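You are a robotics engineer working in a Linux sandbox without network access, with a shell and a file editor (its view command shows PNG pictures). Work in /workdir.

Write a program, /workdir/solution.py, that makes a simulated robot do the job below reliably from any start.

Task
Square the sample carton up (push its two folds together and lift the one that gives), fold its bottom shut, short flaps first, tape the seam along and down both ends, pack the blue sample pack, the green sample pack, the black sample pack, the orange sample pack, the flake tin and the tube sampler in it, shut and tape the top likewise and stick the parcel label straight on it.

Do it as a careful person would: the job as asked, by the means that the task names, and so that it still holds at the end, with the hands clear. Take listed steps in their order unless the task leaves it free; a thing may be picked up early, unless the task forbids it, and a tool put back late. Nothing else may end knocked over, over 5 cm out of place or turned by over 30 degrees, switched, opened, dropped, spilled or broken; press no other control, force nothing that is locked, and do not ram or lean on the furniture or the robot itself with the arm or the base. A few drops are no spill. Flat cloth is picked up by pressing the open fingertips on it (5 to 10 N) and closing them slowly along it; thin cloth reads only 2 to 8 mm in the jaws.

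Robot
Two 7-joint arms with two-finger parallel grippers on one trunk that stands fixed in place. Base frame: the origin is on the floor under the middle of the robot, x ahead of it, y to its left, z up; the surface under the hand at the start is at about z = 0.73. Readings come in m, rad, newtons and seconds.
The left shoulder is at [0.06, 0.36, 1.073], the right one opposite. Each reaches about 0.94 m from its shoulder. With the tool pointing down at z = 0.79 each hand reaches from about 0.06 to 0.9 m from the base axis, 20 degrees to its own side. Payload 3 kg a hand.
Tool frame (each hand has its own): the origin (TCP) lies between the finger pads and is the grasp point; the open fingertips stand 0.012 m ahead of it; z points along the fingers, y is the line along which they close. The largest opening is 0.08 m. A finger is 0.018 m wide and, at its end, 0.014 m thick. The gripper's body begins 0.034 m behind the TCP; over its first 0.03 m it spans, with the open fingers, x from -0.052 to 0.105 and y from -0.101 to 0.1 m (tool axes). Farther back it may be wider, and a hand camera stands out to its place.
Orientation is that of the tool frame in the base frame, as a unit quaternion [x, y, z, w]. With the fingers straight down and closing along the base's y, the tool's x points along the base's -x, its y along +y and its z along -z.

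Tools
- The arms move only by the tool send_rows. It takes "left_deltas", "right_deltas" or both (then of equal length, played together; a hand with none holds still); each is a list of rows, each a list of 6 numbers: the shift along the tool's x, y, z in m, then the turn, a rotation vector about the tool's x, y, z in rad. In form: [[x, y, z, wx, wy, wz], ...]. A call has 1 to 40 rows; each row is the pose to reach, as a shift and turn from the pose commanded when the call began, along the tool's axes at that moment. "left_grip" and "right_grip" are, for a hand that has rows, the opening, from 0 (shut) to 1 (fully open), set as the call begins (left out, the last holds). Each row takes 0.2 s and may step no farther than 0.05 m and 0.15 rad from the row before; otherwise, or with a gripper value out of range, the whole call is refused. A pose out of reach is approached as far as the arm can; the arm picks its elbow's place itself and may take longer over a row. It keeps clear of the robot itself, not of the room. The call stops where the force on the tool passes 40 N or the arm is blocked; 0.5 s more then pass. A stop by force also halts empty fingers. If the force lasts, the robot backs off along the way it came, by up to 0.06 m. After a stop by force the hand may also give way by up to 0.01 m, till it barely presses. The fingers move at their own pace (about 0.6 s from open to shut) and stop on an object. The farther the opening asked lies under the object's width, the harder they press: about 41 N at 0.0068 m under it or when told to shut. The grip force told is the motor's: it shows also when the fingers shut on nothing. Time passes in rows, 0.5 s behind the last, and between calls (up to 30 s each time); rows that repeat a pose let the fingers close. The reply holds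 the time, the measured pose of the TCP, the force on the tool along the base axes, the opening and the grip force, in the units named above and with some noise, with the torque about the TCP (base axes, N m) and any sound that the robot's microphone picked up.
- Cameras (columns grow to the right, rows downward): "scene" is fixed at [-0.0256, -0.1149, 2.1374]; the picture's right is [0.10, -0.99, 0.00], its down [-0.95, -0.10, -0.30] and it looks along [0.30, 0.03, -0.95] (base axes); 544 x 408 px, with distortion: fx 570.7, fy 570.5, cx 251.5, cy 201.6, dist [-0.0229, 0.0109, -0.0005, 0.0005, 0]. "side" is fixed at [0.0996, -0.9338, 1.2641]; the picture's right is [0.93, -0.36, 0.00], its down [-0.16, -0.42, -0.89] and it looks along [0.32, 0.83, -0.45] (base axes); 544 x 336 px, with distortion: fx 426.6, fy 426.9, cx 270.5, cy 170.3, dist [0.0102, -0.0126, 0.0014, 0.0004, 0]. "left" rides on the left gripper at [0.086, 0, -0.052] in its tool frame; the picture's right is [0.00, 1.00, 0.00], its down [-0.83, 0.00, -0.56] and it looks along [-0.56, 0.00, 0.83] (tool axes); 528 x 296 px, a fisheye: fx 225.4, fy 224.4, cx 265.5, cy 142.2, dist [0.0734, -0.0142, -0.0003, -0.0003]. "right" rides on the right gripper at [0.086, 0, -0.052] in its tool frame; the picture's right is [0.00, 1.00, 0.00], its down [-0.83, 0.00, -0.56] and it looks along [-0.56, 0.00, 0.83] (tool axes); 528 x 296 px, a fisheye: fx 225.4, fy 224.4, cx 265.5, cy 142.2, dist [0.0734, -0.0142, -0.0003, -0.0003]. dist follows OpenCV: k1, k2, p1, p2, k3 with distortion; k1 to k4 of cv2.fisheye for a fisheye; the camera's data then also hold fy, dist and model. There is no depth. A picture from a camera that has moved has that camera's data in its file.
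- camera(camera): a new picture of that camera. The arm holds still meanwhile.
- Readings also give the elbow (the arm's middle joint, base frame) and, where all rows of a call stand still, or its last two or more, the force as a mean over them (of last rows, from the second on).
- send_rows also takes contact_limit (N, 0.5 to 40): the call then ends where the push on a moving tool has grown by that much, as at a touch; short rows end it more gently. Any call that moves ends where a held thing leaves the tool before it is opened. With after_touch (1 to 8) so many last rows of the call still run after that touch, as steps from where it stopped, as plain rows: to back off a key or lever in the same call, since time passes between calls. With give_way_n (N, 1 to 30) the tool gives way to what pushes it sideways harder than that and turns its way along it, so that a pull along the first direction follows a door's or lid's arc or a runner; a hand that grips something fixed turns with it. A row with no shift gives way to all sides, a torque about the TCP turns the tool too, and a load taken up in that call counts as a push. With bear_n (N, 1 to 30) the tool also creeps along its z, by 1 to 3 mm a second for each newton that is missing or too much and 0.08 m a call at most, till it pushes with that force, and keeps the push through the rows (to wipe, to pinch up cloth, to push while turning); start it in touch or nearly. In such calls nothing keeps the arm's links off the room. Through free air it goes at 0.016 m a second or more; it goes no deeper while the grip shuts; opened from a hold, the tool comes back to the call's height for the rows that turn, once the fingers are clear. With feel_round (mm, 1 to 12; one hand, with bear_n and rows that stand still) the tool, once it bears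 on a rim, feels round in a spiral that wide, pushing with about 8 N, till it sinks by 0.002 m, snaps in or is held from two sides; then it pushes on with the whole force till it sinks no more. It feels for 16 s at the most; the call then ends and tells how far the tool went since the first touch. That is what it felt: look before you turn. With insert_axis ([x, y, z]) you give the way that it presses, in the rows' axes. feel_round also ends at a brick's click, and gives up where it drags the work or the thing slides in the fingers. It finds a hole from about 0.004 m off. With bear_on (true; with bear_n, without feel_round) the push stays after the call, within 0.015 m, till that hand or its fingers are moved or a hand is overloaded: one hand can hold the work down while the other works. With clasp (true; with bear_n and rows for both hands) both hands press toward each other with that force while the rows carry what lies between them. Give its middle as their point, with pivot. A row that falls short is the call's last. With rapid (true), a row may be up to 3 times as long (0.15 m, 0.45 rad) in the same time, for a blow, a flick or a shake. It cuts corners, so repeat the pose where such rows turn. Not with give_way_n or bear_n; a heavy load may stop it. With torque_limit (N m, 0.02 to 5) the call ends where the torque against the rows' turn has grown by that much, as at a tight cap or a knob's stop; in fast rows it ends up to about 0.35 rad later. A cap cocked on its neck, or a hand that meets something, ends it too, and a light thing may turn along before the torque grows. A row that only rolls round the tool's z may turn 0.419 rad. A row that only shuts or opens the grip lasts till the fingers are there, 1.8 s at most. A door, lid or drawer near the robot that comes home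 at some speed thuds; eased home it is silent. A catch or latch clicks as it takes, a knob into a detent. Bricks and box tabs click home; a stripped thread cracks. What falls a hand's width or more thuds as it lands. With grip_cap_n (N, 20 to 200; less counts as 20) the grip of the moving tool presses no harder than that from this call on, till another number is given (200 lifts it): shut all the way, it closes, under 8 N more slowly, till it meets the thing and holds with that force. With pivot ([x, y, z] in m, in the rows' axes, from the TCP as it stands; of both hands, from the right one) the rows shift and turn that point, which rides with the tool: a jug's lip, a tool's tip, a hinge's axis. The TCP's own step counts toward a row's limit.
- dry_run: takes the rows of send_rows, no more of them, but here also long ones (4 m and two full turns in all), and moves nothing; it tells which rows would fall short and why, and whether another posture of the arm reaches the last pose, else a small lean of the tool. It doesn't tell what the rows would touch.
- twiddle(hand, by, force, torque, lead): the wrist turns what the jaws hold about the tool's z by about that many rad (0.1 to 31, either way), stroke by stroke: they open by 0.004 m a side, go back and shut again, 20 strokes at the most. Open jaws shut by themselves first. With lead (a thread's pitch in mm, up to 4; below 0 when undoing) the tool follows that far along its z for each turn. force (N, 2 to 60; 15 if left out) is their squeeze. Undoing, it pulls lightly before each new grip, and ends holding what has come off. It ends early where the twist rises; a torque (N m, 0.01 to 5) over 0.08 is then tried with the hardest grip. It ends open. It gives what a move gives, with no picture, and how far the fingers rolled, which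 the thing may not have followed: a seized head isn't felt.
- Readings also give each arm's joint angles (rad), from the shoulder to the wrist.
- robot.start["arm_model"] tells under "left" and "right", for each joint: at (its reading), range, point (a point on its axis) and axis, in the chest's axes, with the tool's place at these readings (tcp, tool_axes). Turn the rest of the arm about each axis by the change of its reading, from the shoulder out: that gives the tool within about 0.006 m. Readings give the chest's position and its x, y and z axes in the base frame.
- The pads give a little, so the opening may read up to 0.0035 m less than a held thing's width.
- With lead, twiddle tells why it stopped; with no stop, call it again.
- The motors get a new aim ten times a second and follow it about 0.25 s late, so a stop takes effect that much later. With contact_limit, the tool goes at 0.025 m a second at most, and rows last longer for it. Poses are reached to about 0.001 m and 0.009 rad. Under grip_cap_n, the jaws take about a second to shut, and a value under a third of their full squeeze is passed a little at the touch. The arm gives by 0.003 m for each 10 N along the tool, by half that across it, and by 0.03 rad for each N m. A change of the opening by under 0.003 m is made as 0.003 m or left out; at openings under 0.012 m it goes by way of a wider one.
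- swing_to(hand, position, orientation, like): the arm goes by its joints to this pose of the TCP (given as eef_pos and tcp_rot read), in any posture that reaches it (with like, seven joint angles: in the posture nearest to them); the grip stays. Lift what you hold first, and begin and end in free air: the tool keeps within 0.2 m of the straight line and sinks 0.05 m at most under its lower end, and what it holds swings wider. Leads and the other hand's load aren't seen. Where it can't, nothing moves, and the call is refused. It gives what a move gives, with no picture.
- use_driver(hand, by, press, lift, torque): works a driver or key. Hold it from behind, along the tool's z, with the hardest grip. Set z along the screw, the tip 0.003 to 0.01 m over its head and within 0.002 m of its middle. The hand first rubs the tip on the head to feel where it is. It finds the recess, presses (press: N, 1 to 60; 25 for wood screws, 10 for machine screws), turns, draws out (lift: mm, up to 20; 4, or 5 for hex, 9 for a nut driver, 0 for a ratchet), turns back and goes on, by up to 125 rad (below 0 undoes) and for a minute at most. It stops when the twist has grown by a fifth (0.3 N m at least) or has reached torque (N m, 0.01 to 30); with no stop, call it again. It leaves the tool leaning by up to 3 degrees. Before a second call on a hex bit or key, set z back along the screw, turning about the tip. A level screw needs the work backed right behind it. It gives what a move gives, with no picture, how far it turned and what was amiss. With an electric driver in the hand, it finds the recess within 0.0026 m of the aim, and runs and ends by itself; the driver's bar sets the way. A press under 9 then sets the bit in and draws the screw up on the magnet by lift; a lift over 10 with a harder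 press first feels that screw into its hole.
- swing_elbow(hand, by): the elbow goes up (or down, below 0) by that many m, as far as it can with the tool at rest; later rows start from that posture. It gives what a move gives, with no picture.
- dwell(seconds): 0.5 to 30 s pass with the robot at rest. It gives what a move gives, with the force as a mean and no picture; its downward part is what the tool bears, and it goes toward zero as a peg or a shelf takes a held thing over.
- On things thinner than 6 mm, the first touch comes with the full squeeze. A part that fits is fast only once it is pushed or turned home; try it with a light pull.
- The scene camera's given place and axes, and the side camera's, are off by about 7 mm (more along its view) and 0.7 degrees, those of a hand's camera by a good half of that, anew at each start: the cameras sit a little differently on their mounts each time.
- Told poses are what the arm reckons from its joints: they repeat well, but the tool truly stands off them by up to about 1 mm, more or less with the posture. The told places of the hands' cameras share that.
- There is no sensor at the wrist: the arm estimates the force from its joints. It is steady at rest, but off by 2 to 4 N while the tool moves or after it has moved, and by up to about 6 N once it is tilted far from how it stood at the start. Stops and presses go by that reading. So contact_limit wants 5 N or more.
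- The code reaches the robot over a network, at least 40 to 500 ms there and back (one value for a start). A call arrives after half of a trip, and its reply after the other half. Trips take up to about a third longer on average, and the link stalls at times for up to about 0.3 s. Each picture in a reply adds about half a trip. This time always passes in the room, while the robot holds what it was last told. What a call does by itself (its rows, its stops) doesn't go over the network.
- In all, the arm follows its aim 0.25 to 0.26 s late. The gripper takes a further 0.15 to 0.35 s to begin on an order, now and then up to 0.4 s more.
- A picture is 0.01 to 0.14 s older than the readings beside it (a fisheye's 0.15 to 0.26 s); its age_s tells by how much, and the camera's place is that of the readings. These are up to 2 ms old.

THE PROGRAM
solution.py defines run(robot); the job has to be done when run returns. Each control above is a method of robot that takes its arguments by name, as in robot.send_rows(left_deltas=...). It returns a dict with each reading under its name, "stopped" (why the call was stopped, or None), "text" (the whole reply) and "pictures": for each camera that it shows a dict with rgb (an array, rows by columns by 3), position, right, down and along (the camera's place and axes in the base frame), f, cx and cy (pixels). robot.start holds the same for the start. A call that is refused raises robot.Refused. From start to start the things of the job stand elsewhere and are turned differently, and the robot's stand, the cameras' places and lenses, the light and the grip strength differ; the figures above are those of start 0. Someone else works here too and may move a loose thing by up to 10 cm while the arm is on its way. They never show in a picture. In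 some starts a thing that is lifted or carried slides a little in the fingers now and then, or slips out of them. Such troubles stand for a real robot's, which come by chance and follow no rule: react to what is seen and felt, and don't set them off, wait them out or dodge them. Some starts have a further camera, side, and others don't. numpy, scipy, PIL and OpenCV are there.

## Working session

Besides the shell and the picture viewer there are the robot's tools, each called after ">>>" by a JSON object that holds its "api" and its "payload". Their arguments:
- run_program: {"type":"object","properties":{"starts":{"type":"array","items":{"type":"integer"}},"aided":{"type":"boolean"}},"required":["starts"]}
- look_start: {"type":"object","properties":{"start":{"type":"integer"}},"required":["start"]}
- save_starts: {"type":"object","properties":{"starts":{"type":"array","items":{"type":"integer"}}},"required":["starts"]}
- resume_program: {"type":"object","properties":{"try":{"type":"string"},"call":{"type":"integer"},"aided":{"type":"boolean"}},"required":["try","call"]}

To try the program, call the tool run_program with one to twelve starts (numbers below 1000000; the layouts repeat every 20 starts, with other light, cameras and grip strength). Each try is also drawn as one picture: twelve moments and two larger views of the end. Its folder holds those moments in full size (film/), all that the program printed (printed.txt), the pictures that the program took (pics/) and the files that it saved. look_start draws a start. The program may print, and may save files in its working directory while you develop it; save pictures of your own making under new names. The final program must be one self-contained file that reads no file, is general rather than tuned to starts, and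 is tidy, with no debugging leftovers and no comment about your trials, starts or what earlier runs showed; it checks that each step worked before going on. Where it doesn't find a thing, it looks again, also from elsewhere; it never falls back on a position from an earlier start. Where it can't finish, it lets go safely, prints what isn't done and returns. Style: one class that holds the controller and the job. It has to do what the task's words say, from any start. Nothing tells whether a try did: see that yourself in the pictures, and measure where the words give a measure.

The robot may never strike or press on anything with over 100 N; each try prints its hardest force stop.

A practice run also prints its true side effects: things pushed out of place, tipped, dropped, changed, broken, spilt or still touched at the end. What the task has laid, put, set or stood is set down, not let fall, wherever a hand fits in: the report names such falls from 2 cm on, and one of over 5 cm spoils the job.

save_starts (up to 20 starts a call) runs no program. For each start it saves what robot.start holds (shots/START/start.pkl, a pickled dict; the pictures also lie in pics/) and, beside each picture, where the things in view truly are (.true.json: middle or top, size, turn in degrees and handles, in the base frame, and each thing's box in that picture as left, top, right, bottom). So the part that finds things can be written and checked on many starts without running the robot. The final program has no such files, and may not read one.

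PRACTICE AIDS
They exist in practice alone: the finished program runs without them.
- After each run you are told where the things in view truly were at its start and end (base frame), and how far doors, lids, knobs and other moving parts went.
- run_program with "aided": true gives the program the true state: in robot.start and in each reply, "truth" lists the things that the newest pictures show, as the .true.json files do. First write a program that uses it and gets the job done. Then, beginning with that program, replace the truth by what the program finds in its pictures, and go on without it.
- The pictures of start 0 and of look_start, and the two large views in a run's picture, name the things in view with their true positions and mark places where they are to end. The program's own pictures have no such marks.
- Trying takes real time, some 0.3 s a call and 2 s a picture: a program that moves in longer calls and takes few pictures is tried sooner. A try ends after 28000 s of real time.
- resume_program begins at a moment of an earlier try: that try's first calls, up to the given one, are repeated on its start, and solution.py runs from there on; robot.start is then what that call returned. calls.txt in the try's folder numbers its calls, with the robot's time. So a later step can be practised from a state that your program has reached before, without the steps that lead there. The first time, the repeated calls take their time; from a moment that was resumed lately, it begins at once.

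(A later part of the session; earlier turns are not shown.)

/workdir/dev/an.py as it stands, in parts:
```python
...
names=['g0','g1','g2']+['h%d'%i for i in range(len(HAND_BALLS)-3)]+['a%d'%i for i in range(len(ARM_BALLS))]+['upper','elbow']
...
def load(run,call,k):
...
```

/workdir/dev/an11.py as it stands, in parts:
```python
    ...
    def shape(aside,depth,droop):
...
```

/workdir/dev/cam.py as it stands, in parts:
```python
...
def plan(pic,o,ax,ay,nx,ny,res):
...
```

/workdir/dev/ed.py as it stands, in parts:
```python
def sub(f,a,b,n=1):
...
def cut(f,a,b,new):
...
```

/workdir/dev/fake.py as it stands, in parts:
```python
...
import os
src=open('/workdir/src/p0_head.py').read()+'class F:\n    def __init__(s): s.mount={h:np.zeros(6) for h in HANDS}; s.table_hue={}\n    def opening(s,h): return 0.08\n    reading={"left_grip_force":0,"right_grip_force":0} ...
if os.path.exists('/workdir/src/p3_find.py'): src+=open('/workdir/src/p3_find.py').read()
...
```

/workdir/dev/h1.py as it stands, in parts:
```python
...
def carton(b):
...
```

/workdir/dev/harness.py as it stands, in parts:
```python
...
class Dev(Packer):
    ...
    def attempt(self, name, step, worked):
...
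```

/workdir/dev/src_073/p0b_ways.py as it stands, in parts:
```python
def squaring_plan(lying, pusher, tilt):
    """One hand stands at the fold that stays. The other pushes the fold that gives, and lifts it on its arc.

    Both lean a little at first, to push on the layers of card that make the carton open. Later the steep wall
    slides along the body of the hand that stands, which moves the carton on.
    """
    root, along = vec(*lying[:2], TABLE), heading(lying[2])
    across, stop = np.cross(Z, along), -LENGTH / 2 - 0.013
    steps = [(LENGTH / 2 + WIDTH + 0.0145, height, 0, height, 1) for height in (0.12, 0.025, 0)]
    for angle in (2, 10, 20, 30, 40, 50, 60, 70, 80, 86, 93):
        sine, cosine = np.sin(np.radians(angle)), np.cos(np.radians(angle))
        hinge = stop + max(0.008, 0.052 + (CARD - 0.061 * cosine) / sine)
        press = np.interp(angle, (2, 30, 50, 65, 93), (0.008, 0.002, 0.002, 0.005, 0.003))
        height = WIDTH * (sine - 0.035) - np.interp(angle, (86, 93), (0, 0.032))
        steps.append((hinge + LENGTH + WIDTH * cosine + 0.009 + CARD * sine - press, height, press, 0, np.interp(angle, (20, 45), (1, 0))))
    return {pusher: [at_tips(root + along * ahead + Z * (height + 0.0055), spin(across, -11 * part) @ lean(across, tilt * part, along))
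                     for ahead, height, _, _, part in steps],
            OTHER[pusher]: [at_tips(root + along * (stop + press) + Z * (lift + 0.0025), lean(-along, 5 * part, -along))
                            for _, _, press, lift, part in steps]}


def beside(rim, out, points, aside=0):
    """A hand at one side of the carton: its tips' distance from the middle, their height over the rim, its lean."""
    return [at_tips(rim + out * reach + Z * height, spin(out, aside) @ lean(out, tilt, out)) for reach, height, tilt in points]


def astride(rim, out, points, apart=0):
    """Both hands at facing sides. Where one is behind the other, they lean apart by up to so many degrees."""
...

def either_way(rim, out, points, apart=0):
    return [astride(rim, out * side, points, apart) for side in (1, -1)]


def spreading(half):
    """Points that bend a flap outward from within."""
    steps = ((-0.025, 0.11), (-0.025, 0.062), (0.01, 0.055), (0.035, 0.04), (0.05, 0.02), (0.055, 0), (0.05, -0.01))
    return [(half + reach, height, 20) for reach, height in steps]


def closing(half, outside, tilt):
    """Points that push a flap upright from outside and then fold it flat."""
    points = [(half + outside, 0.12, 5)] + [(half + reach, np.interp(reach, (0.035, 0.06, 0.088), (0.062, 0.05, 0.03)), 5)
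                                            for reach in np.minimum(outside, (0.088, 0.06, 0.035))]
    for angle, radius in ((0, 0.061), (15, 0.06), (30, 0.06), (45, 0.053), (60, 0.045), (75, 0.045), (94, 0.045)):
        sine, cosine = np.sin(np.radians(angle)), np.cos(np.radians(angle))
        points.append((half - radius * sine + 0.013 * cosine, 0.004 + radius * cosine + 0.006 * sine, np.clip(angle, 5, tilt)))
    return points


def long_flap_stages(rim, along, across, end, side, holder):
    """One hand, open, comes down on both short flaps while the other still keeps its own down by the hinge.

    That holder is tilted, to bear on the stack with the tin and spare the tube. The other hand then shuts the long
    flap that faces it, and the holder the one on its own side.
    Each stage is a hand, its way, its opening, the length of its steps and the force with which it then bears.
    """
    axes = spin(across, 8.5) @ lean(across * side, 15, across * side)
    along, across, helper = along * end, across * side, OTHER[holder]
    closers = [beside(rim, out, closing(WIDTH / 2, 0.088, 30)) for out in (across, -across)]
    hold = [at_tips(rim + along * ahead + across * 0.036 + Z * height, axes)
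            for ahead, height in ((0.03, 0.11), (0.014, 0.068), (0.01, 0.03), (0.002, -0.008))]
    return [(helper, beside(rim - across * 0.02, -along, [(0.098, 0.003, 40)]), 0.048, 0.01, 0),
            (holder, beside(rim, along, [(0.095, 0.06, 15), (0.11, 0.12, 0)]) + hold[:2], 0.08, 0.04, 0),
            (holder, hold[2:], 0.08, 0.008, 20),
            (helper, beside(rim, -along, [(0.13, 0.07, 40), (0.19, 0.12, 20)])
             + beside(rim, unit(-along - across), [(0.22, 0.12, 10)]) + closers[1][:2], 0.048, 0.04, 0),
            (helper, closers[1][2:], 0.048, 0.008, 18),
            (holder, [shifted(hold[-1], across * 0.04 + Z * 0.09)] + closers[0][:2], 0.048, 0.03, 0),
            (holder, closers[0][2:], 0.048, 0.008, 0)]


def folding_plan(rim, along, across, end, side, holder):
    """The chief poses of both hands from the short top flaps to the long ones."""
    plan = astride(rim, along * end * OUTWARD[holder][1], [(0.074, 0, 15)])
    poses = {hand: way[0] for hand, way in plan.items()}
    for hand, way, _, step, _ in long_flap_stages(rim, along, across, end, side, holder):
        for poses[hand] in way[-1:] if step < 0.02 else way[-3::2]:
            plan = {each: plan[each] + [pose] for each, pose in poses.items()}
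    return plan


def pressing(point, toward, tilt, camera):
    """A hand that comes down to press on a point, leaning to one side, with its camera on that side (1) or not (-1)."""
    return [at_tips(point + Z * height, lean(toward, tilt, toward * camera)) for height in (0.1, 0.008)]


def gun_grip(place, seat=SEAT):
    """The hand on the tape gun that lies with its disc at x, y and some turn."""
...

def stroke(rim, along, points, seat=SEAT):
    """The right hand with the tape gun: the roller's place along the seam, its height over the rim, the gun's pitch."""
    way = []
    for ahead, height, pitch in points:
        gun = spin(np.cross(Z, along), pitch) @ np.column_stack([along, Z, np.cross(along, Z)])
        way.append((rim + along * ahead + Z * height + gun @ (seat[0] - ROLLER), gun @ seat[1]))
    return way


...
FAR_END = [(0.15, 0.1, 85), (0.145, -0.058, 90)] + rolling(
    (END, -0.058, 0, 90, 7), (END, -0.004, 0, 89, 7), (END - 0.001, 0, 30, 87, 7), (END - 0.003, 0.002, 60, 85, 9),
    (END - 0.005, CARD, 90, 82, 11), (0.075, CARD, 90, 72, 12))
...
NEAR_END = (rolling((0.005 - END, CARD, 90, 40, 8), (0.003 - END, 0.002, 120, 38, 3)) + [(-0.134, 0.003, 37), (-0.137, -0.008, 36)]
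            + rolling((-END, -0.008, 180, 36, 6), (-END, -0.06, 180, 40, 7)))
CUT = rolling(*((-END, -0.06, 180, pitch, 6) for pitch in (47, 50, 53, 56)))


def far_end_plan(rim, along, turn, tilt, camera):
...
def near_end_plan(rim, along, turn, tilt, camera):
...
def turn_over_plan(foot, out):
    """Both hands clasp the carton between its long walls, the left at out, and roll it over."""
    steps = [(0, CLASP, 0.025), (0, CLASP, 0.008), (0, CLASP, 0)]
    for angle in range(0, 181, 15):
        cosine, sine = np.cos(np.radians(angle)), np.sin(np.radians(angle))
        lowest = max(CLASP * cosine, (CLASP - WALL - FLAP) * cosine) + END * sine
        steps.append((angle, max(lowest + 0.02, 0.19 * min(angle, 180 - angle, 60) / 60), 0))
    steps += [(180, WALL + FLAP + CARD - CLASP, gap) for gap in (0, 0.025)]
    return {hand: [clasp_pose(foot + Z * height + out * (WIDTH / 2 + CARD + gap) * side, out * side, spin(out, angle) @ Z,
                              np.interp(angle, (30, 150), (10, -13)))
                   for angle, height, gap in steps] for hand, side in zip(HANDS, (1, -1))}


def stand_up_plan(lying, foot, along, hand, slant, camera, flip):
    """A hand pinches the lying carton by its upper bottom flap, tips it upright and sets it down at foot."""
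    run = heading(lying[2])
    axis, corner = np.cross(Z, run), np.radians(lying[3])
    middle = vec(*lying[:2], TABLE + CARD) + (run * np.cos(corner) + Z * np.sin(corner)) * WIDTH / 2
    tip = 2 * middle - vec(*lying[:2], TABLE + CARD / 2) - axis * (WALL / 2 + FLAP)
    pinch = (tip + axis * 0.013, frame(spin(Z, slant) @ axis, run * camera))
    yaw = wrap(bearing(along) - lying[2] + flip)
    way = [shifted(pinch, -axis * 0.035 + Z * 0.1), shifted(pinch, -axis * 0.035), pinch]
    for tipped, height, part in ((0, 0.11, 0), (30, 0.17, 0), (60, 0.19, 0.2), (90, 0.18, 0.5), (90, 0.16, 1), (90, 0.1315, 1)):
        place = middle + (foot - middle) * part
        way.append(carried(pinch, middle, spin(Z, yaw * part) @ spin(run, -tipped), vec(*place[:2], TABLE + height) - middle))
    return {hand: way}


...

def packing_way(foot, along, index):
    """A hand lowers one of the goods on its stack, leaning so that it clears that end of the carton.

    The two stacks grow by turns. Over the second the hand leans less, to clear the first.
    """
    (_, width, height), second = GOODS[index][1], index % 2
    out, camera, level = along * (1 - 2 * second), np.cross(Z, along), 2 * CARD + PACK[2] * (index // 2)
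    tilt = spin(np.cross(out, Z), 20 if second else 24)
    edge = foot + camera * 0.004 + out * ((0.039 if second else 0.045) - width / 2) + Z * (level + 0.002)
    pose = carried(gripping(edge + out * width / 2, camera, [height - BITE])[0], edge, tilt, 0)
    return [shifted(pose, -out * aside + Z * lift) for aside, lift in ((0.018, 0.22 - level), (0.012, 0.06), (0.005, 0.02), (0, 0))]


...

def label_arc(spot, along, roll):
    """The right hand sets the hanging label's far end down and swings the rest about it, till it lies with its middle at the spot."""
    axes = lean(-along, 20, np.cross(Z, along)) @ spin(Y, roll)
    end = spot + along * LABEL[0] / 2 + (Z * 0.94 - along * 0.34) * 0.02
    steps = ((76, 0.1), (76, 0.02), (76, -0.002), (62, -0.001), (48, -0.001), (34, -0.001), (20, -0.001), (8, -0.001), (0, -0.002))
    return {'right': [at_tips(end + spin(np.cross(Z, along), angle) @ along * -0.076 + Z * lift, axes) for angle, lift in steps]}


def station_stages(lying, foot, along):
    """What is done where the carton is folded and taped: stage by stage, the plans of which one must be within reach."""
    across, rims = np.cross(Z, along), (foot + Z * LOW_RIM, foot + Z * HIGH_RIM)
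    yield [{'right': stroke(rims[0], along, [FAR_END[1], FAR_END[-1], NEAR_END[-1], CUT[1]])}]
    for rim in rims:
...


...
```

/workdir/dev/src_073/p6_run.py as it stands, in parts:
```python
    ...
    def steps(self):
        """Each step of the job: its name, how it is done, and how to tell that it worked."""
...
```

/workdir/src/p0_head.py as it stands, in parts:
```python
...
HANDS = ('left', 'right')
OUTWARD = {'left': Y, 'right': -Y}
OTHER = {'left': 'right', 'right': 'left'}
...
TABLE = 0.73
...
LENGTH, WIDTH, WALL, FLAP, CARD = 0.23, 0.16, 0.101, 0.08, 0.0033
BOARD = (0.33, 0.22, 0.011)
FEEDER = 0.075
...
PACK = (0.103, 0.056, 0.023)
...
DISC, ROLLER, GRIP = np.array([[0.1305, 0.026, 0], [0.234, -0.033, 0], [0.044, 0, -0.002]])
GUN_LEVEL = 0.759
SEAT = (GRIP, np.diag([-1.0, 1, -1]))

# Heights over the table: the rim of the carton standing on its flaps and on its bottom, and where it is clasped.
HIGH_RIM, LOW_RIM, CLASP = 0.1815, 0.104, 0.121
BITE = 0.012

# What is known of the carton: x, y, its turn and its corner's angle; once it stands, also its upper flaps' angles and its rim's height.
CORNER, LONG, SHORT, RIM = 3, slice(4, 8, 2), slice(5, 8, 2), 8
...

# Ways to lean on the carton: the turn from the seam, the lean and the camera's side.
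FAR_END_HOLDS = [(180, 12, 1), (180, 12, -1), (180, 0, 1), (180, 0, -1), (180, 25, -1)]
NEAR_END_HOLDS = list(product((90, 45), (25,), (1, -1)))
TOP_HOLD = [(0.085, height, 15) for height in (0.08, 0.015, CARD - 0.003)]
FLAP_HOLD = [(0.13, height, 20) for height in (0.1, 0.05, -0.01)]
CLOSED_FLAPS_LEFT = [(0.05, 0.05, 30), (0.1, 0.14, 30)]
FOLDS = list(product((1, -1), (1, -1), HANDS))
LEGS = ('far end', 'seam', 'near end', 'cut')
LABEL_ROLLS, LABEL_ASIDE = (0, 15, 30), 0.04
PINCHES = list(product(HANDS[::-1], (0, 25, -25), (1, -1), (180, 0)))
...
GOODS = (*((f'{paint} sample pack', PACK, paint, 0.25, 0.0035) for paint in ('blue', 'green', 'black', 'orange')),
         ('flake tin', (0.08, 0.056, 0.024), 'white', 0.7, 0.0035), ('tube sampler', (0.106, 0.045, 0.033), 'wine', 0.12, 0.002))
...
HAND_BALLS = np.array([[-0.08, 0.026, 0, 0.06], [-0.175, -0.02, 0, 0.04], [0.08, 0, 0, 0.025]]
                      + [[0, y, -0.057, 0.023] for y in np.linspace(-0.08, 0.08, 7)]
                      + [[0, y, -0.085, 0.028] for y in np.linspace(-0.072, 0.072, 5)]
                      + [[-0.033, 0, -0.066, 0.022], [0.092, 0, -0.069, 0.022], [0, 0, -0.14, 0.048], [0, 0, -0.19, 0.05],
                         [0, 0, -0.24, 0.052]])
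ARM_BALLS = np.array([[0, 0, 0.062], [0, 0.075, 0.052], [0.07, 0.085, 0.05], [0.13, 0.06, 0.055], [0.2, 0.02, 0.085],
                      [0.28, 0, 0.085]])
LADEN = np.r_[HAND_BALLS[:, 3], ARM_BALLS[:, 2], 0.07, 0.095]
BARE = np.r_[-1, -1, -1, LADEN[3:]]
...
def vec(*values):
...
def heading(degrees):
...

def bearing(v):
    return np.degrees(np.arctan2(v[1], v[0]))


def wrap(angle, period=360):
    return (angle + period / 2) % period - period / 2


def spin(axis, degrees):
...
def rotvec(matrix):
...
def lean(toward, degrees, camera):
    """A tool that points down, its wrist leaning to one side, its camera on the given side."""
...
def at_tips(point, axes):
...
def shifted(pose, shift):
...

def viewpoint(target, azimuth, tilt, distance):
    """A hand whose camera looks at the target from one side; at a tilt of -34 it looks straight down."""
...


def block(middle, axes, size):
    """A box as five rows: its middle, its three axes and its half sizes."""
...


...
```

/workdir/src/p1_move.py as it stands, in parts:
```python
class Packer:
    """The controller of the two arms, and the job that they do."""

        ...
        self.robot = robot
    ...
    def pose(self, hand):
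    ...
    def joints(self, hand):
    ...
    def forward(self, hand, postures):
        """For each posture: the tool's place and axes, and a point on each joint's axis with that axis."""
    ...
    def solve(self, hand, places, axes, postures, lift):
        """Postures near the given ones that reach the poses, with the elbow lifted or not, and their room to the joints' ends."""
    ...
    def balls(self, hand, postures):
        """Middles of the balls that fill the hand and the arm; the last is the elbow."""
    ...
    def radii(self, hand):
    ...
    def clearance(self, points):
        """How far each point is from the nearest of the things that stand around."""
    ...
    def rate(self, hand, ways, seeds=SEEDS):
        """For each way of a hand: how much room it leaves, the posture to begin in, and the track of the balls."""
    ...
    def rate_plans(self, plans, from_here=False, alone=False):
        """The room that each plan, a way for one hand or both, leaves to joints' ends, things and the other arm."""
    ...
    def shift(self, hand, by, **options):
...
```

View /workdir/v/a.png

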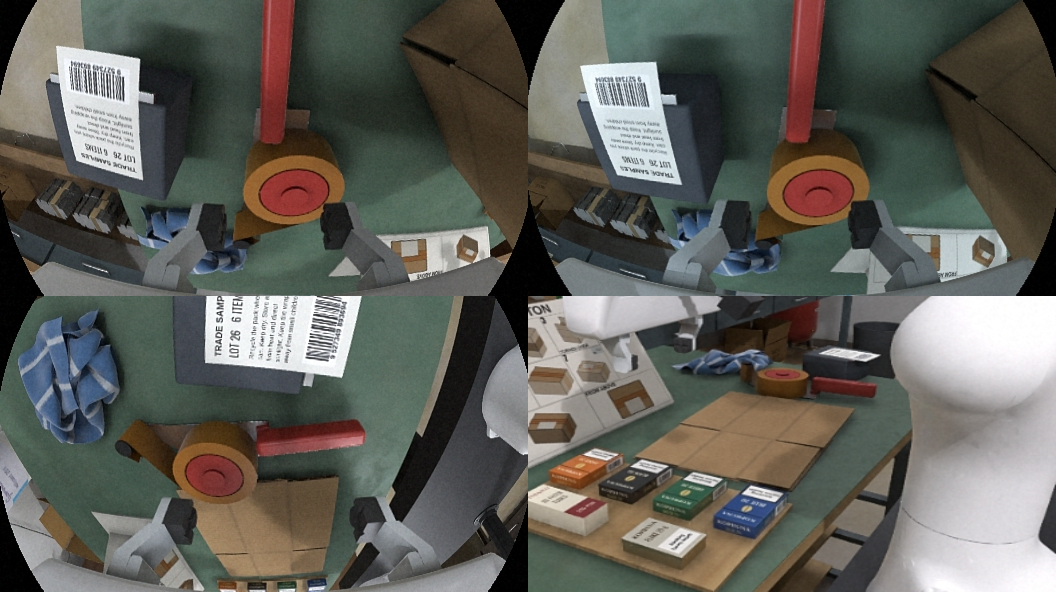

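```bash
cd /workdir
python3 - <<'EOF'
exec(open('/workdir/dev/an.py').read())
f=load('076_start5',191,5)
l=f.balls('left',f.joints('left')[None])[0]; r=f.balls('right',f.joints('right')[None])[0]
g=np.linalg.norm(l[:,None]-r[None],axis=2)-LADEN-BARE[:,None]
for i in np.argsort(g.ravel())[:6]:
    a,b=np.unravel_index(i,g.shape); print(names[a],names[b],round(g[a,b],3),l[a],r[b])
print(f.pose('left'),f.pose('right'),f.joints('left'),f.joints('right'))
EOF
ls runs/076_start5/film; grep -n "dry_run" -r dev/*.py | head -5
```

```text
h11 g2 0.004 [ 0.417 -0.004  1.259] [ 0.444 -0.051  1.275]
h6 g2 0.019 [ 0.426 -0.004  1.231] [ 0.444 -0.051  1.275]
h10 g2 0.025 [ 0.381 -0.007  1.258] [ 0.444 -0.051  1.275]
h5 g2 0.029 [ 0.399 -0.007  1.231] [ 0.444 -0.051  1.275]
h6 g0 0.038 [ 0.426 -0.004  1.231] [ 0.468 -0.017  1.119]
h14 g2 0.042 [ 0.344 -0.008  1.313] [ 0.444 -0.051  1.275]
(array([ 0.348, -0.015,  1.172]), array([[-0.101,  0.995,  0.026],
       [ 0.994,  0.102, -0.043],
       [-0.045,  0.022, -0.999]])) (array([ 0.448, -0.044,  1.195]), array([[-0.053,  0.57 , -0.82 ],
       [-0.078,  0.816,  0.573],
       [ 0.996,  0.094,  0.002]])) [ 0.515 -0.332  0.349  2.152  0.127  1.255 -0.658] [-0.346  0.312  0.691  1.834  1.075  2.033  0.915]
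00_0s.png
01_23s.png
02_56s.png
03_79s.png
04_104s.png
05_127s.png
06_168s.png
07_213s.png
08_275s.png
09_327s.png
10_408s.png
11_461s.png
dev/x4.py:9:        t=job.robot.dry_run(left_deltas=rows)['text']
```

```bash
cd /workdir; cat > dev/sim.py <<'EOF'
# offline kinematic stand-in: python3 dev/sim.py [-v] [-s a-b] layout...   (layouts >= 100 are random)
import sys,pickle,os,time
os.environ['OMP_NUM_THREADS']=os.environ['OPENBLAS_NUM_THREADS']='1'
exec(compile(''.join(open('/workdir/src/'+f).read() for f in sorted(os.listdir('/workdir/src')) if f.endswith('.py')),'src','exec'))
np.set_printoptions(precision=3,suppress=True,linewidth=220)
NAMES=['g0','g1','g2']+['h%d'%i for i in range(len(HAND_BALLS)-3)]+['a%d'%i for i in range(len(ARM_BALLS))]+['upper','elbow']
L=pickle.load(open('/workdir/dev/L.pkl','rb'))
def layout(k):
    if k<100: return L[k%20]['carton'].copy(),{n:v.copy() for n,v in L[k%20]['places'].items()}
    r=np.random.default_rng(k); u=r.uniform
    x,y=u(0.38,0.65),u(-0.05,0.12); b=vec(x+u(-0.01,0.01),y+u(0.245,0.265),u(-4,4))
    grip=vec(max(x+u(-0.09,0.02),0.305),y+u(-0.39,-0.355),0); gy=u(-10,10); disc=grip+spin(Z,gy)@(DISC-GRIP)
    c=vec(x+u(-0.02,0.04),y,-90+u(-13,15),2)
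    if k%10==4: c=vec(x+0.08,y-0.12,-180+u(-5,5),2)
    return c,dict(board=b,gun=vec(*disc[:2],gy),label=vec(x+u(0,0.05),min(y+u(-0.535,-0.505),grip[1]-0.13),u(-7,5)),leaflet=vec(b[0]+u(0.21,0.245),y+u(-0.05,0.11),u(-10,12)))
class Refused(Exception): pass
class Bot:
    Refused=Refused
    def __init__(s,k): s.start=pickle.load(open(f'/workdir/shots/{k%20}/start.pkl','rb'))
class Sim(Packer):
    verbose=False
    def setup(s,k):
        s.true_carton,s.true=layout(k); s.q={h:s.joints(h) for h in HANDS}; s.cmd={h:s.pose(h) for h in HANDS}; s.worst={}; s.events=[]; s.secs=0
        b=s.true['board']; R=spin(Z,wrap(b[2],180))
        s.true_goods={n[0]:np.r_[(vec(*b[:2],0)+R@(dx,dy,0))[:2],yaw+wrap(b[2],180),TABLE+BOARD[2]] for n,(dx,dy,yaw) in zip(GOODS,((-0.131,-0.052,90),(-0.043,-0.052,90),(0.045,-0.052,90),(0.133,-0.052,90),(-0.08,0.07,0),(0.07,0.07,0)))}
    def where(s):
        f,n=sys._getframe(1),[]
        while f and f.f_code.co_name not in('attempt','main'):
            if f.f_code.co_name not in('move','shift','<listcomp>','call','check','where','note','rank','<lambda>','<dictcomp>','set'): n.append(f.f_code.co_name)
            f=f.f_back
        return '<'.join(n[:3])
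    def note(s,*it):
        if it[0]=='rank' and it[2][0]<0.25: s.events.append('rank %.2f %s'%(it[2][0],s.where()))
        if it[0]=='places': s.events.append('place %s %d min %.1f@%d'%(it[2][0][:2],it[2][1],it[3].min(),it[3].argmin()))
        if it[0]=='TROUBLE': s.events.append('TROUBLE %s'%it[2])
        if s.verbose: print('    ',*it)
    def check(s):
        b={h:s.balls(h,s.q[h][None])[0] for h in HANDS}
        g=np.linalg.norm(b['left'][:,None]-b['right'][None],axis=2)-s.radii('right')-s.radii('left')[:,None]; i,j=np.unravel_index(g.argmin(),g.shape)
        found=[('arms',g.min(),NAMES[i]+'-'+NAMES[j])]
        for h in HANDS:
            lo,hi=s.arms[h]['range'].T; sl=np.minimum(s.q[h]-lo,hi-s.q[h]); found.append(('joint',sl.min()/10,h[0]+str(sl.argmin()+1)))
            things=s.things
            for n,bl in things.items():
                s.things={n:bl}; g=s.clearance(b[h])-s.radii(h); s.things=things
                if n=='table' or (n=='gun' and h=='right' and 'gun' in s.where()): g=g[6:]*0+1 if n=='gun' else np.r_[1,1,1,g[3:]]
                found.append(('thing',g.min(),h[0]+NAMES[g.argmin()]+'-'+n))
        for kind,v,t in found:
            if v<s.worst.get(kind,(9,))[0]: s.worst[kind]=(v,t,s.where())
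    def set(s,h,q):
        s.q[h]=q; at,R,_,_=s.forward(h,q[None])
        s.reading.update({h+'_joint angles':q,h+'_eef_pos':at[0],h+'_tcp_rot':Rotation.from_matrix(R[0]).as_quat()})
    def ik(s,h,p,a,q):
        lo,hi=s.arms[h]['range'].T
        for _ in range(25):
            at,R,pts,lines=s.forward(h,q[None]); e=np.r_[p-at[0],0.3*rotvec(a@R[0].T)]
            if np.linalg.norm(e)<2e-4: break
            J=np.c_[np.cross(lines[0],at[0]-pts[0]),0.3*lines[0]].T
            for _ in range(2):
                d=J.T@np.linalg.solve(J@J.T+1e-4*np.eye(6),e); J[:,(q+d<lo)|(q+d>hi)]*=1e-3
            q=np.clip(q+d*min(1,0.3/abs(d).max()),lo,hi)
        return q,np.linalg.norm(e)
    def call(s,control,**a):
        text,stopped='',None
        if control in('send_rows','dry_run'):
            hands=[h for h in HANDS if h+'_deltas' in a]; base=dict(s.cmd); q=dict(s.q)
            for i in range(len(a[hands[0]+'_deltas'])):
                for h in hands:
                    d=np.array(a[h+'_deltas'][i]); goal=(base[h][0]+base[h][1]@d[:3],base[h][1]@Rotation.from_rotvec(d[3:]).as_matrix())
                    q[h],e=s.ik(h,*goal,q[h])
                    if control=='send_rows': s.set(h,q[h]); s.cmd[h]=goal
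                    if e>0.003:
                        text='out of reach, fall short'
                        if control=='send_rows': s.cmd[h]=s.pose(h); s.events.append('short %s %.3f %s'%(h,e,s.where()))
                if control=='send_rows':
                    s.secs+=0.2
                    if i%2==0 or i==len(a[hands[0]+'_deltas'])-1: s.check()
                if text: break
            if control=='dry_run': return dict(text=text)
            for h in hands:
                if h+'_grip' in a:
                    w=a[h+'_grip']*0.08; s.reading[h+'_opening']=w or (0.022 if 'gun' in s.where() else 0.003); s.reading[h+'_grip_force']=5
            if 'contact_limit' in a and 'feel_roller' in s.where():
                stopped='the force on the tool changed'; h='right'; s.set(h,s.ik(h,s.cmd[h][0]+Z*0.022,s.cmd[h][1],s.q[h])[0]); s.cmd[h]=s.pose(h)
            s.sounds+='rip snap'
        elif control=='swing_to':
            h=a['hand']; s.set(h,s.ik(h,vec(*a['position']),Rotation.from_quat(a['orientation']).as_matrix(),vec(*a['like']))[0]); s.cmd[h]=s.pose(h); s.check(); s.events.append('swing '+h[0]); s.secs+=3
        elif control=='swing_elbow':
            h=a['hand']; p,R=s.pose(h); s.set(h,s.solve(h,p[None],R[None],s.q[h][None],True)[0][0]); s.check()
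        if s.verbose: print('  ',control,s.where(),*[s.pose(h)[0] for h in HANDS],text)
        return dict(text=text,stopped=stopped)
    def picture(s,hand): return dict(name=hand)
    def find_flat_carton(s,*a): return s.true_carton
    def fit(s,views,measure,shape,start,*a,**k): return start.copy(),1
    def seek(s,views,measure,shape,start,*a,**k): return start.copy()
    def find_board(s,*a): return s.true['board']
    def find_leaflet(s,*a): return s.true['leaflet']
    def find_gun(s,*a): return s.places.get('gun',s.true['gun']).copy()
    def find_label(s,views,around,reach,height=FEEDER,yaw=0):
        return s.carton[:3].copy() if height!=FEEDER else None if reach<0.05 else s.true['label']
    def find_goods(s,views,item,*a): return s.true_goods[item[0]].copy()
    def values_at(s,views,measure,points): return np.zeros(points.shape[:-1]),None
    def sees_tape(s): return 'turn_over' not in s.where()
    def back_off(s): raise SystemExit
def main(k,first,last):
    s=Sim(Bot(k)); s.setup(k); out=[]; t0=time.process_time()
    for i,step in enumerate(s.steps()):
        if i>last: break
        s.worst,s.events=({},[]); s.verbose=VERBOSE and i>=first
        try: ok=s.attempt(*step)
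        except SystemExit: ok=False
        bad=['%s %.0f %s %s'%(kind,v*1000,t,w) for kind,(v,t,w) in s.worst.items() if v<LIMIT[kind]]
        ev=[e for e in dict.fromkeys(s.events) if SHOW or not e.startswith(('swing','place'))]
        if i>=first and (bad or ev): out.append('  %d: %s'%(i,'; '.join(ev+bad)))
        if i>=first-1: pickle.dump({a:b for a,b in s.__dict__.items() if a not in('robot','troubles')},open('/tmp/sim_%d_%d.pkl'%(k,i),'wb'))
        if not ok: break
    return '## %d %s cpu %.0f station %s\n'%(k,'ok' if ok else 'FAILED %d'%i,time.process_time()-t0,s.station)+''.join(o+'\n' for o in out)
def state(k,i):
    s=Sim(Bot(k)); s.__dict__.update(pickle.load(open('/tmp/sim_%d_%d.pkl'%(k,i),'rb'))); return s
def detail(f,plan):
    tr={}
    for h,way in plan.items():
        room,post,t=f.rate(h,[way]); q=post; o=[]; tr[h]=t[:,0]; lo,hi=f.arms[h]['range'].T
        for (p,a) in way:
            q,sl=f.solve(h,p[None],a[None],q,False); b=f.balls(h,q)[0]; g=f.clearance(b)-f.radii(h)
            o.append('%.2fq%d/%s:%.0f'%(sl[0],np.minimum(q[0]-lo,hi-q[0]).argmin()+1,NAMES[g.argmin()],g.min()*1000))
        print('  ',h,round(room[0],2),' '.join(o))
    if len(tr)==2:
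        o=[]
        for l,r in zip(tr['left'],tr['right']):
            g=np.linalg.norm(l[:,None]-r[None],axis=2)-f.radii('right')-f.radii('left')[:,None]; a,b=np.unravel_index(g.argmin(),g.shape); o.append('%s-%s:%.0f'%(NAMES[a],NAMES[b],g.min()*1000))
        print('   ',*o)
LIMIT=dict(arms=0.005,thing=-0.002,joint=0.003); VERBOSE=SHOW=False
if __name__=='__main__' and sys.argv[0].endswith('sim.py'):
    a=sys.argv[1:]; first,last=0,99
    VERBOSE='-v' in a; SHOW='-p' in a; a=[x for x in a if x not in('-v','-p')]
    if a[0]=='-s': first,last=map(int,a[1].split('-')); a=a[2:]
    ks=[k for x in a for k in range(int(x.split('-')[0]),int(x.split('-')[-1])+1)]
    from multiprocessing import Pool
    with Pool(2) as p:
        for r in p.imap(partial(main,first=first,last=last),ks): print(r,end='',flush=True)
EOF
time python3 dev/sim.py 2 16 5 9
```

```text
## 2 FAILED 4 cpu 14 station [ 0.344 -0.02  55.   ]
  1: rank 0.23 best<make_room<square_up; joint 0 r4 glide<approach<square_up
  3: rank -0.34 work_astride<spread_flaps; arms -30 a2-h16 approach<work_astride<spread_flaps; joint 0 r7 work_astride<spread_flaps
  4: rank -0.87 work_astride<fold_short_flaps; TROUBLE it is out of reach
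## 16 FAILED 8 cpu 33 station [ 0.504 -0.019 35.   ]
  2: arms -3 a1-h16 stand_up
  6: thing -15 rh0-feeder put_gun_back<tape_seam
  7: arms 2 a2-h16 glide<begin<look
  8: rank -2.00 work_astride<spread_flaps<open_for_packing; TROUBLE it is out of reach
## 5 FAILED 9 cpu 35 station [ 0.353 -0.165 55.   ]
  4: rank -0.26 work_astride<fold_short_flaps; arms -32 h16-a4 swing<approach<work_astride
  6: arms -10 a0-g2 stand_back<tape_seam; joint 0 r4 glide<approach<take_gun
  7: rank 0.24 work_astride<turn_over; arms -63 h16-a4 swing<approach<work_astride; thing -2 rh14-gun turn_over
  9: rank -0.64 work_astride<spread_flaps; TROUBLE it is out of reach
## 9 FAILED 16 cpu 27 station [ 0.573  0.028 15.   ]
  6: thing -8 rh0-feeder put_gun_back<tape_seam
  7: thing -7 rh16-feeder turn_over
  16: short left 0.005 fold_top; TROUBLE a pose was out of reach
Trouble in folding the short bottom flaps: it is out of reach
Trouble in spreading the short top flaps: it is out of reach
Trouble in spreading the long top flaps: it is out of reach
Trouble in shutting the top: a pose was out of reach
real	1m0.847s
user	1m47.769s
sys	0m1.569s
```

```bash
cd /workdir; cat > dev/m1.py <<'EOF'
exec(open('/workdir/dev/sim.py').read())
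from multiprocessing import Pool
f=Sim(Bot(0)); f.setup(0)
SPL=spreading(WIDTH/2)+[(WIDTH/2+0.05,0.13,20)]; SPS=spreading(LENGTH/2)+[(LENGTH/2+0.05,0.13,20)]
def W(rim,pts,long,apart=0): return lambda foot,al: either_way(foot+Z*rim,np.cross(Z,al) if long else al,pts,apart)
works=dict(
 spreadLhi=W(HIGH_RIM,[SPL[i] for i in(0,1,5,7)],1),
 foldShi=W(HIGH_RIM,closing(LENGTH/2,0.028,15)[::3]+[(0.074,-0.034,15),(0.15,0.13,10)],0),
 foldLhi=W(HIGH_RIM,closing(WIDTH/2,0.088,30)[:2]+closing(WIDTH/2,0.088,30)[4::3]+CLOSED_FLAPS_LEFT,1,10),
 tapeHi=lambda foot,al:[far_end_plan(foot+Z*HIGH_RIM,al,*h) for h in FAR_END_HOLDS],
 tapeHiN=lambda foot,al:[near_end_plan(foot+Z*HIGH_RIM,al,*h) for h in NEAR_END_HOLDS],
 topHold=W(HIGH_RIM,TOP_HOLD,0),
 spreadLlo=W(LOW_RIM,[SPL[i] for i in(0,1,5,7)],1),
 spreadSlo=W(LOW_RIM,[SPS[i] for i in(0,1,5,7)],0),
 foldSlo=W(LOW_RIM,closing(LENGTH/2,0.088,15)[:2]+closing(LENGTH/2,0.088,15)[4::3],0),
 foldTop=lambda foot,al:[folding_plan(foot+Z*LOW_RIM,al,np.cross(Z,al),*v) for v in FOLDS],
 tapeLo=lambda foot,al:[far_end_plan(foot+Z*LOW_RIM,al,*h) for h in FAR_END_HOLDS],
 tapeLoN=lambda foot,al:[near_end_plan(foot+Z*LOW_RIM,al,*h) for h in NEAR_END_HOLDS])
xs=np.arange(0.34,0.71,0.04); ys=(-0.12,-0.04,0.04,0.12); ps=(0,15,30,45,60,75,90)
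def go(n):
    o=[works[n](vec(x,y,TABLE),heading(p)) for p in ps for y in ys for x in xs]
    return f.rate_plans(sum(o,[]),alone=True)[0].reshape(len(ps),len(ys),len(xs),-1).max(-1)
def ch(v): return '.' if v<-0.3 else '-' if v<0.05 else str(min(9,int(v*10)))
if __name__=='__main__':
    names=sys.argv[1:] or list(works)
    with Pool(2) as p: R=dict(zip(names,p.map(go,names,1)))
    print('x',xs,'y',ys)
    for a,b in zip(names[::2],names[1::2]+names[-1:]):
        print('   %-46s%s'%(a,b))
        for i,psi in enumerate(ps): print('%2d'%psi,'   '.join(' '.join(''.join(map(ch,r)) for r in R[n][i]) for n in (a,b)))
EOF
time python3 dev/m1.py
```

```text
x [0.34 0.38 0.42 0.46 0.5  0.54 0.58 0.62 0.66 0.7 ] y (-0.12, -0.04, 0.04, 0.12)
   spreadLhi                                     foldShi
 0 .379999999 1599999999 1599999999 .379999999   99761-.... 999994-... 999994-... 99761-....
15 5999999999 2589999999 .148999999 ..26999999   1-147..... 557999.... 9999999... 99999996..
30 6899999999 .258999999 ..14899994 .-.269999.   ...369.... .257999... 79999999.. 99999999-.
45 689999999. .14799997. ...25999.. ....269-..   .-047993.. .2479999-. 579999999. 999999999.
60 99999999.. 13579994.. -..1479... ....04....   ..2699999. .259999995 5799999999 7999999999
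75 9999985... 9799994... 542467.... 1--.1.....   .259999999 2589999999 6999999999 4899999999
90 87531-.... 999882.... 999873.... 865420....   1589999999 5899999999 5899999999 1589999999
   foldLhi                                       tapeHi
 0 .479999999 2699999999 2699999999 .479999999   799999999. 999999997. 68999999.. 25579993..
15 3799999999 4799999999 .369999999 ..48999999   99999995.. 9999999-.. 9999997... 457999....
30 7999999999 2589999999 ..37999999 ..1489999-   9999952... 999999.... 99999-.... 68991.....
45 8999999992 146999999. ..1589997. ...15999..   9952.0.... 99854..... 9998...... 999.......
60 99999999-. 24.99999.. --147992.. --..376...   84........ 53........ 855....... 93........
75 95765440.. 5689999... 102479.... 110-2.....   1......... -......... .......... ..........
90 ..110--... 765691.... 666674.... ..1110-...   1......... .......... .......... ..........
   tapeHiN                                       topHold
 0 ...0122696 .....25899 ...2479999 ..37999999   999791.... 9999995-.. 9999985-.. 999992....
15 ....158999 ....159999 ...1479999 1246999999   520379.... 97699991.. 99999999-. 999999995.
30 ..26999999 ..04899999 1.15999999 .259999999   --.3699... 02579999.. 799999999. 9999999994
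45 4899999999 2699999999 2699999999 5799999999   11047999.. -25899999. 5899999999 9999999999
60 9999999999 9999999999 9799999999 8889999999   102699999. -369999999 5899999999 8999999999
75 99999999.. 79999999.. 76899999.. 78989998..   .159999999 2589999999 7999999999 4899999999
90 999999.... 899999.... 987999.... 587692....   1489999999 4899999999 4899999999 1489999999
   spreadLlo                                     spreadSlo
 0 1489999999 3699999999 3699999999 1489999999   999999.... 999991.... 999991.... 999999....
15 5899999999 3699999999 .259999999 ..37999999   9034...... 999943.... 899899.... 9999999...
30 6899999999 1589999999 4.25999999 .02369999.   -01..3.... 98.1458... 8835899-.. 79999998..
45 7999999992 244799999. 5.0589995. .13-3799..   ....0482.. 2...4799.. ..2469996. 468999999.
60 999999991. 86689999.. 9633799-.. 223-.41...   .--048999. ...3699997 .147999999 3489999999
75 99999996.. 8999999... 999779.... .1852.....   ..26999999 ..37999999 0379999999 4899999999
90 9999852... 999996.... 999998.... 9999963...   0489999999 2599999999 1599999999 0489999999
   foldSlo                                       foldTop
 0 9999951... 899998.... 899998.... 9999970...   .26874-3.. 12878971.. 12878971.. .26887-3-.
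15 9993...... 949647.... 5679999... 99999990..   37585-1... 24822412.. 216166678. ..36888972
30 76-..1.... 96..259... 95358999.. 89999999..   5246882... 2-78888.2. 3.25888845 4513145683
45 12-..377.. 1...36991. ..2479999. 468999999.   .25799996. 3578888876 -03-78887. 41--4787..
60 ..1-37999. -..2599999 ..25999999 3589999999   .26999999. 467999996. 21476899.. 41-2358...
75 ..04899999 ..26999999 .259999999 3799999999   14799999-. 58499998.. 7855899... 5336860...
90 .269999999 .379999999 .379999999 .269999999   36999996.. 6968999... 6829899... 36899998..
   tapeLo                                        tapeLoN
 0 799999996. 999999993. 89999998.. 6879999-..   .....15996 ....147999 ..13699999 .059999999
15 99999992.. 9999999... 9999994... 469996....   ....479999 ...0479999 ..03699999 2469999999
30 999998-... 999997.... 99999..... 7999......   .048999999 ..37999999 .148999999 3589999999
45 99950-.... 99963..... 9997...... 995.......   5999999999 3899999999 4899999999 7999999999
60 995....... 962....... 951....... 8-........   9999999999 9999999999 9999999999 9999999999
75 95-....... 6-........ 2......... ..........   99999998.. 99999999.. 99999998.. 79999996..
90 74-....... -......... .......... ..........   999999.... 999999.... 999997.... 89999-....
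real	0m42.137s
user	1m7.297s
sys	0m1.376s
```

```bash
cd /workdir; cp -r src dev/src_076; python3 - <<'EOF'
exec(open('/workdir/dev/ed.py').read())
H,W,M,J,T,P,R='p0_head.py','p0b_ways.py','p1_move.py','p4_job.py','p4b_tape.py','p4c_pack.py','p6_run.py'
# ---------------- head
cut(H,"TOP_HOLD =","FOLDS =","")
sub(H,"SEAT = (GRIP, np.diag([-1.0, 1, -1]))\n","""SEAT = (GRIP, np.diag([-1.0, 1, -1]))

# Ways to shift the gun a little, the least first, where the hand does not fit over its handle.
GUN_SHIFTS = sorted((shift for shift in product(np.arange(5) * 0.01, np.arange(-2, 5) * 0.01, [0]) if np.hypot(*shift[:2]) < 0.042),
                    key=np.linalg.norm)
""")
sub(H,"""
# Ways to lean on""","""
# Round the standing carton: its walls, and the tips of its spread flaps.
FOOTPRINT = np.array([*product(np.linspace(-0.118, 0.118, 9), np.linspace(-0.083, 0.083, 7), [0])])
WINGS = np.array([*product((-0.115, 0.115), (-0.15, 0.15), [0]), *product((-0.185, 0.185), (-0.08, 0.08), [0])])

# Ways to lean on""")
sub(H,"def viewpoint(","""def joined(*plans):
    return {hand: [pose for plan in plans for pose in plan[hand]] for hand in plans[0]}


def viewpoint(""")
sub(H,"def block(middle","""def axes_at(place, height):
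    \"\"\"The point at a height over a place (x, y, turn), and the directions along and across it.\"\"\"
    return vec(*place[:2], TABLE + height), heading(place[2]), heading(place[2] + 90)


def around(place, points, height):
    return vec(*place[:2], TABLE + height) + points @ spin(Z, -place[2])


def block(middle""")
# ---------------- ways
cut(W,"def squaring_plan","def beside",'''def drag_plan(lying, goal, turn):
    """Both hands come down on the flat carton, on a line that is turned so far from its length, and slide it to the goal."""
    def hands(place, *heights):
        top = vec(*place[:2], TABLE + 0.012) + heading(place[2]) * WIDTH / 2
        return astride(top, heading(place[2] + turn), [(0.1, height, 5) for height in heights])

    return joined(hands(lying, 0.1, 0.008), *(hands(place, 0.008) for place in np.linspace(lying, goal, 4)[1:]), hands(goal, 0.06))


def squaring_plan(lying, pusher, tilt):
    """One hand stands at the fold that stays. The other pushes the fold that gives, and lifts it on its arc.

    Both lean a little at first, to push on the layers of card that make the carton open. Later the steep wall
    rolls on the body of the hand that stands, which rises with it and moves the carton on. In the last two poses
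    that hand takes over on the upper wall, leaning away from the other arm.
    """
    root, along, across = axes_at(lying, 0)
    angles = np.array([lying[CORNER]] * 4 + [angle for angle in (10, 20, 30, 40, 50, 60, 70, 80, 86, 93) if angle > lying[CORNER] + 3])
    sine, cosine = np.sin(np.radians(angles)), np.cos(np.radians(angles))
    hinge = np.maximum(0.008, 0.052 + CARD * sine - 0.075 * cosine)
    stop, over = -LENGTH / 2 - 0.005 - hinge[0], np.r_[0.12, 0.025, 0 * angles[2:]]
    press = np.r_[0, 0, 0, np.interp(angles[3:], (2, 10, 30, 65, 93), (0.01, 0.009, 0.002, 0.004, 0.003))]
    aheads = stop + hinge + LENGTH + WIDTH * cosine + 0.009 + CARD * sine - press + np.r_[[0.0105] * 3, 0 * angles[3:]]
    heights = WIDTH * sine - np.interp(angles, (86, 93), (0, 0.032)) + over
    lifts, parts = np.maximum(0.075 * sine - 0.061, 0) + over + 0.001, np.interp(angles, (20, 45), (1, 0))
    pushing = [at_tips(root + along * ahead + Z * height, spin(across, -11 * part) @ lean(across, tilt * part, along))
               for ahead, height, part in zip(aheads, heights, parts)]
    standing = [at_tips(root + along * (stop + push) + Z * lift, lean(-along, 5 * part, -along)) for push, lift, part in zip(press, lifts, parts)]
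    apart = spin(along, 15 * round(along[0]) * OUTWARD[pusher][1])
    top = at_tips(root + along * (aheads[-1] - 0.125) + Z * (WIDTH + 2 * CARD + 0.003), apart @ lean(-along, 15, -along))
    return {pusher: pushing + [pushing[-1], shifted(pushing[-1], Z * 0.12 + along * 0.06)],
            OTHER[pusher]: standing + [top, shifted(top, -along * 0.09 - Z * 0.045)]}


''')
cut(W,"def either_way","def spreading","")
cut(W,"def spreading","def closing",'''def spreading(half):
    """Points that bend a flap outward from within, and the one to leave by."""
    steps = ((-0.025, 0.11), (-0.025, 0.062), (0.01, 0.055), (0.035, 0.04), (0.05, 0.02), (0.055, 0), (0.05, -0.01))
    return [(half + reach, height, 20) for reach, height in steps], [(half + 0.05, 0.13, 20)]


''')
sub(W,"def long_flap_stages",'''# Works of both hands astride the carton: at which flaps, how far they lean apart, their points and the points to leave by.
SPREAD_LONG, SPREAD_SHORT = (LONG, 0, *spreading(WIDTH / 2)), (SHORT, 0, *spreading(LENGTH / 2))
FOLD_SHORT = (SHORT, 0, closing(LENGTH / 2, 0.028, 15) + [(0.074, -0.034, 15)], [(0.08, 0.02, 15), (0.15, 0.13, 10)])
FOLD_LONG = (LONG, 10, closing(WIDTH / 2, 0.088, 30), [(0.05, 0.05, 30), (0.1, 0.14, 30)])

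# The works by which the carton is slid when its long flaps are spread, when they are folded, and when it is taped.
OPEN_HOLDS = [(LONG, 0, [(0.13, height, 20) for height in (0.1, 0.05, -0.01)], [(0.13, 0.1, 20)])]
SHUT_HOLDS = [(LONG, 10, [(0.09, 0.12, 30), (0.065, 0.07, 30)] + FOLD_LONG[2][-4:], FOLD_LONG[3])]
TAPED_HOLDS = [(flaps, 0, [(reach, height, 15) for height in (0.08, 0.015, CARD - 0.003)], [(reach, 0.08, 15)])
               for flaps, reach in ((SHORT, 0.085), (LONG, 0.068))]


def work_plan(rim, places, work, flip):
    """Both hands do a work on the carton at the first place, slide it through the others, and leave it."""
    flaps, apart, points, leave = work
    stages = [(places[0], points), *((place, points[-1:]) for place in places[1:]), (places[-1], leave)]
    return joined(*(astride(vec(*place[:2], TABLE + rim), heading(place[2] + flip + 90 * (flaps is LONG)), points, apart)
                    for place, points in stages))


def work_plans(rim, places, *works):
    return [work_plan(rim, places, work, flip) for work in works for flip in (0, 180)]


def slide_places(start, goal):
    return np.linspace(start[:3], (*goal[:2], start[2] + wrap(goal[2] - start[2], 180)), 5)


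def long_flap_stages''')
cut(W,"def folding_plan","def pressing",'''def short_flap_plan(rim, along, end, holder):
    return astride(rim, along * end * OUTWARD[holder][1], closing(LENGTH / 2, 0.088, 15) + [(0.074, -0.004, 15)])


def folding_plan(rim, along, across, end, side, holder):
    """The chief poses of both hands as they shut the top."""
    plan = {hand: way[:2] + way[5::3] for hand, way in short_flap_plan(rim, along, end, holder).items()}
    poses = {hand: way[-1] for hand, way in plan.items()}
    for hand, way, _, step, _ in long_flap_stages(rim, along, across, end, side, holder):
        for poses[hand] in way[-1:] if step < 0.02 else way:
            plan = {each: plan[each] + [pose] for each, pose in poses.items()}
    return joined(plan, astride(rim, across * side * OUTWARD[holder][1], FOLD_LONG[3]))


''')
sub(W,'''def stroke(''','''def gun_nip(place, pitch):
    """The fingertips on just the top of the gun's handle, the hand leaning forward."""
    forward = heading(place[2])
    return at_tips(gun_grip(place)[0] + Z * 0.005, lean(forward, pitch, -forward))


def stroke(''')
sub(W,"steps = [(0, CLASP, 0.025), (0, CLASP, 0.008), (0, CLASP, 0)]","steps = [(0, CLASP + 0.1, 0.04), (0, CLASP, 0.025), (0, CLASP, 0.008), (0, CLASP, 0)]")
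sub(W,"steps += [(180, WALL + FLAP + CARD - CLASP, gap) for gap in (0, 0.025)]","steps += [(180, WALL + FLAP + CARD - CLASP + lift, gap) for lift, gap in ((0, 0), (0, 0.025), (0.16, 0.04))]")
sub(W,'''def stand_up_plan(lying, foot, along, hand, slant, camera, flip):
    """A hand pinches the lying carton by its upper bottom flap, tips it upright and sets it down at foot."""
    run = heading(lying[2])''','''def stand_up_plan(lying, goal, hand, slant, camera, flip):
    """A hand pinches the lying carton by its upper bottom flap, tips it upright and sets it down at the goal."""
    run, foot = heading(lying[2]), vec(*goal[:2], TABLE)''')
sub(W,"yaw = wrap(bearing(along) - lying[2] + flip)","yaw = wrap(goal[2] - lying[2] + flip)")
cut(H,"def bearing","def wrap","")
sub(W,"def packing_way(foot, along, index):","def packing_way(place, index, side):")
sub(W,'''    (_, width, height), second = GOODS[index][1], index % 2
    out, camera, level = along * (1 - 2 * second), np.cross(Z, along), 2 * CARD + PACK[2] * (index // 2)''','''    (_, width, height), second, (foot, along, across) = GOODS[index][1], index % 2, axes_at(place, 0)
    out, camera, level = along * (1 - 2 * second), across * side, 2 * CARD + PACK[2] * (index // 2)''')
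cut(W,"def label_arc","    axes = lean(-along, 20",'''def label_arc(place, roll, end, side):
    """The right hand sets the hanging label's far end down on the carton, beside the seam, and swings the rest about it."""
    top, along, across = axes_at(place, LOW_RIM + CARD)
    spot, along = top + across * side * LABEL_ASIDE, along * end
''')
cut(W,"def station_stages","class Packer" if 0 else None,'''# Stages of the job at a place of the carton: each is a list of plans, of which one has to be within reach.

def bottom_stages(lying, place):
    for work in (FOLD_SHORT, SPREAD_LONG, FOLD_LONG):
        yield work_plans(HIGH_RIM, [place], work)
    yield [stand_up_plan(lying, place, *pinch) for pinch in PINCHES if pinch[0] == 'right']


def taping_stages(heights, place):
    for rim, along, _ in map(partial(axes_at, place), heights):
        yield [{'right': stroke(rim, along, [*FAR_END[:2], FAR_END[-1], NEAR_END[-1], CUT[1], *GUN_AWAY])}]
        yield [far_end_plan(rim, along, *hold) for hold in FAR_END_HOLDS]
        yield [near_end_plan(rim, along, *hold) for hold in NEAR_END_HOLDS]


def turning_stages(place):
    foot, _, across = axes_at(place, 0)
    yield [{hand: way[:2] + way[4:-3:2] + way[-3:] for hand, way in turn_over_plan(foot, across * np.sign(across[1])).items()}]
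    yield work_plans(LOW_RIM, [place], SPREAD_LONG)


def spreading_stages(place):
    yield work_plans(LOW_RIM, [place], SPREAD_SHORT)


def packing_stages(place):
    for index in (0, 1):
        yield [{'left': packing_way(place, index, side)} for side in (1, -1)]


def top_stages(place):
    yield [folding_plan(*axes_at(place, LOW_RIM), *fold) for fold in FOLDS]


def label_stages(roll, place):
    yield [label_arc(place, roll, *lay) for lay in LAYS]


''')
sub(H,"LABEL_ROLLS, LABEL_ASIDE = (0, 15, 30), 0.04","LABEL_ROLLS, LABEL_ASIDE, LAYS = (0, 15, 30), 0.04, list(product((1, -1), (-1, 1)))")
sub(W,"for pitch in (47, 50, 53, 56)))\n","for pitch in (47, 50, 53, 56)))\nGUN_AWAY = [(-0.16, -0.05, 48), (-0.16, 0.1, 55)]\n")
EOF
grep -n "class Packer" src/*.py; grep -n "around" src/p0*.py src/p[1-6]*.py | wc -l
```

```text
src/p1_move.py:1:class Packer:
23
```

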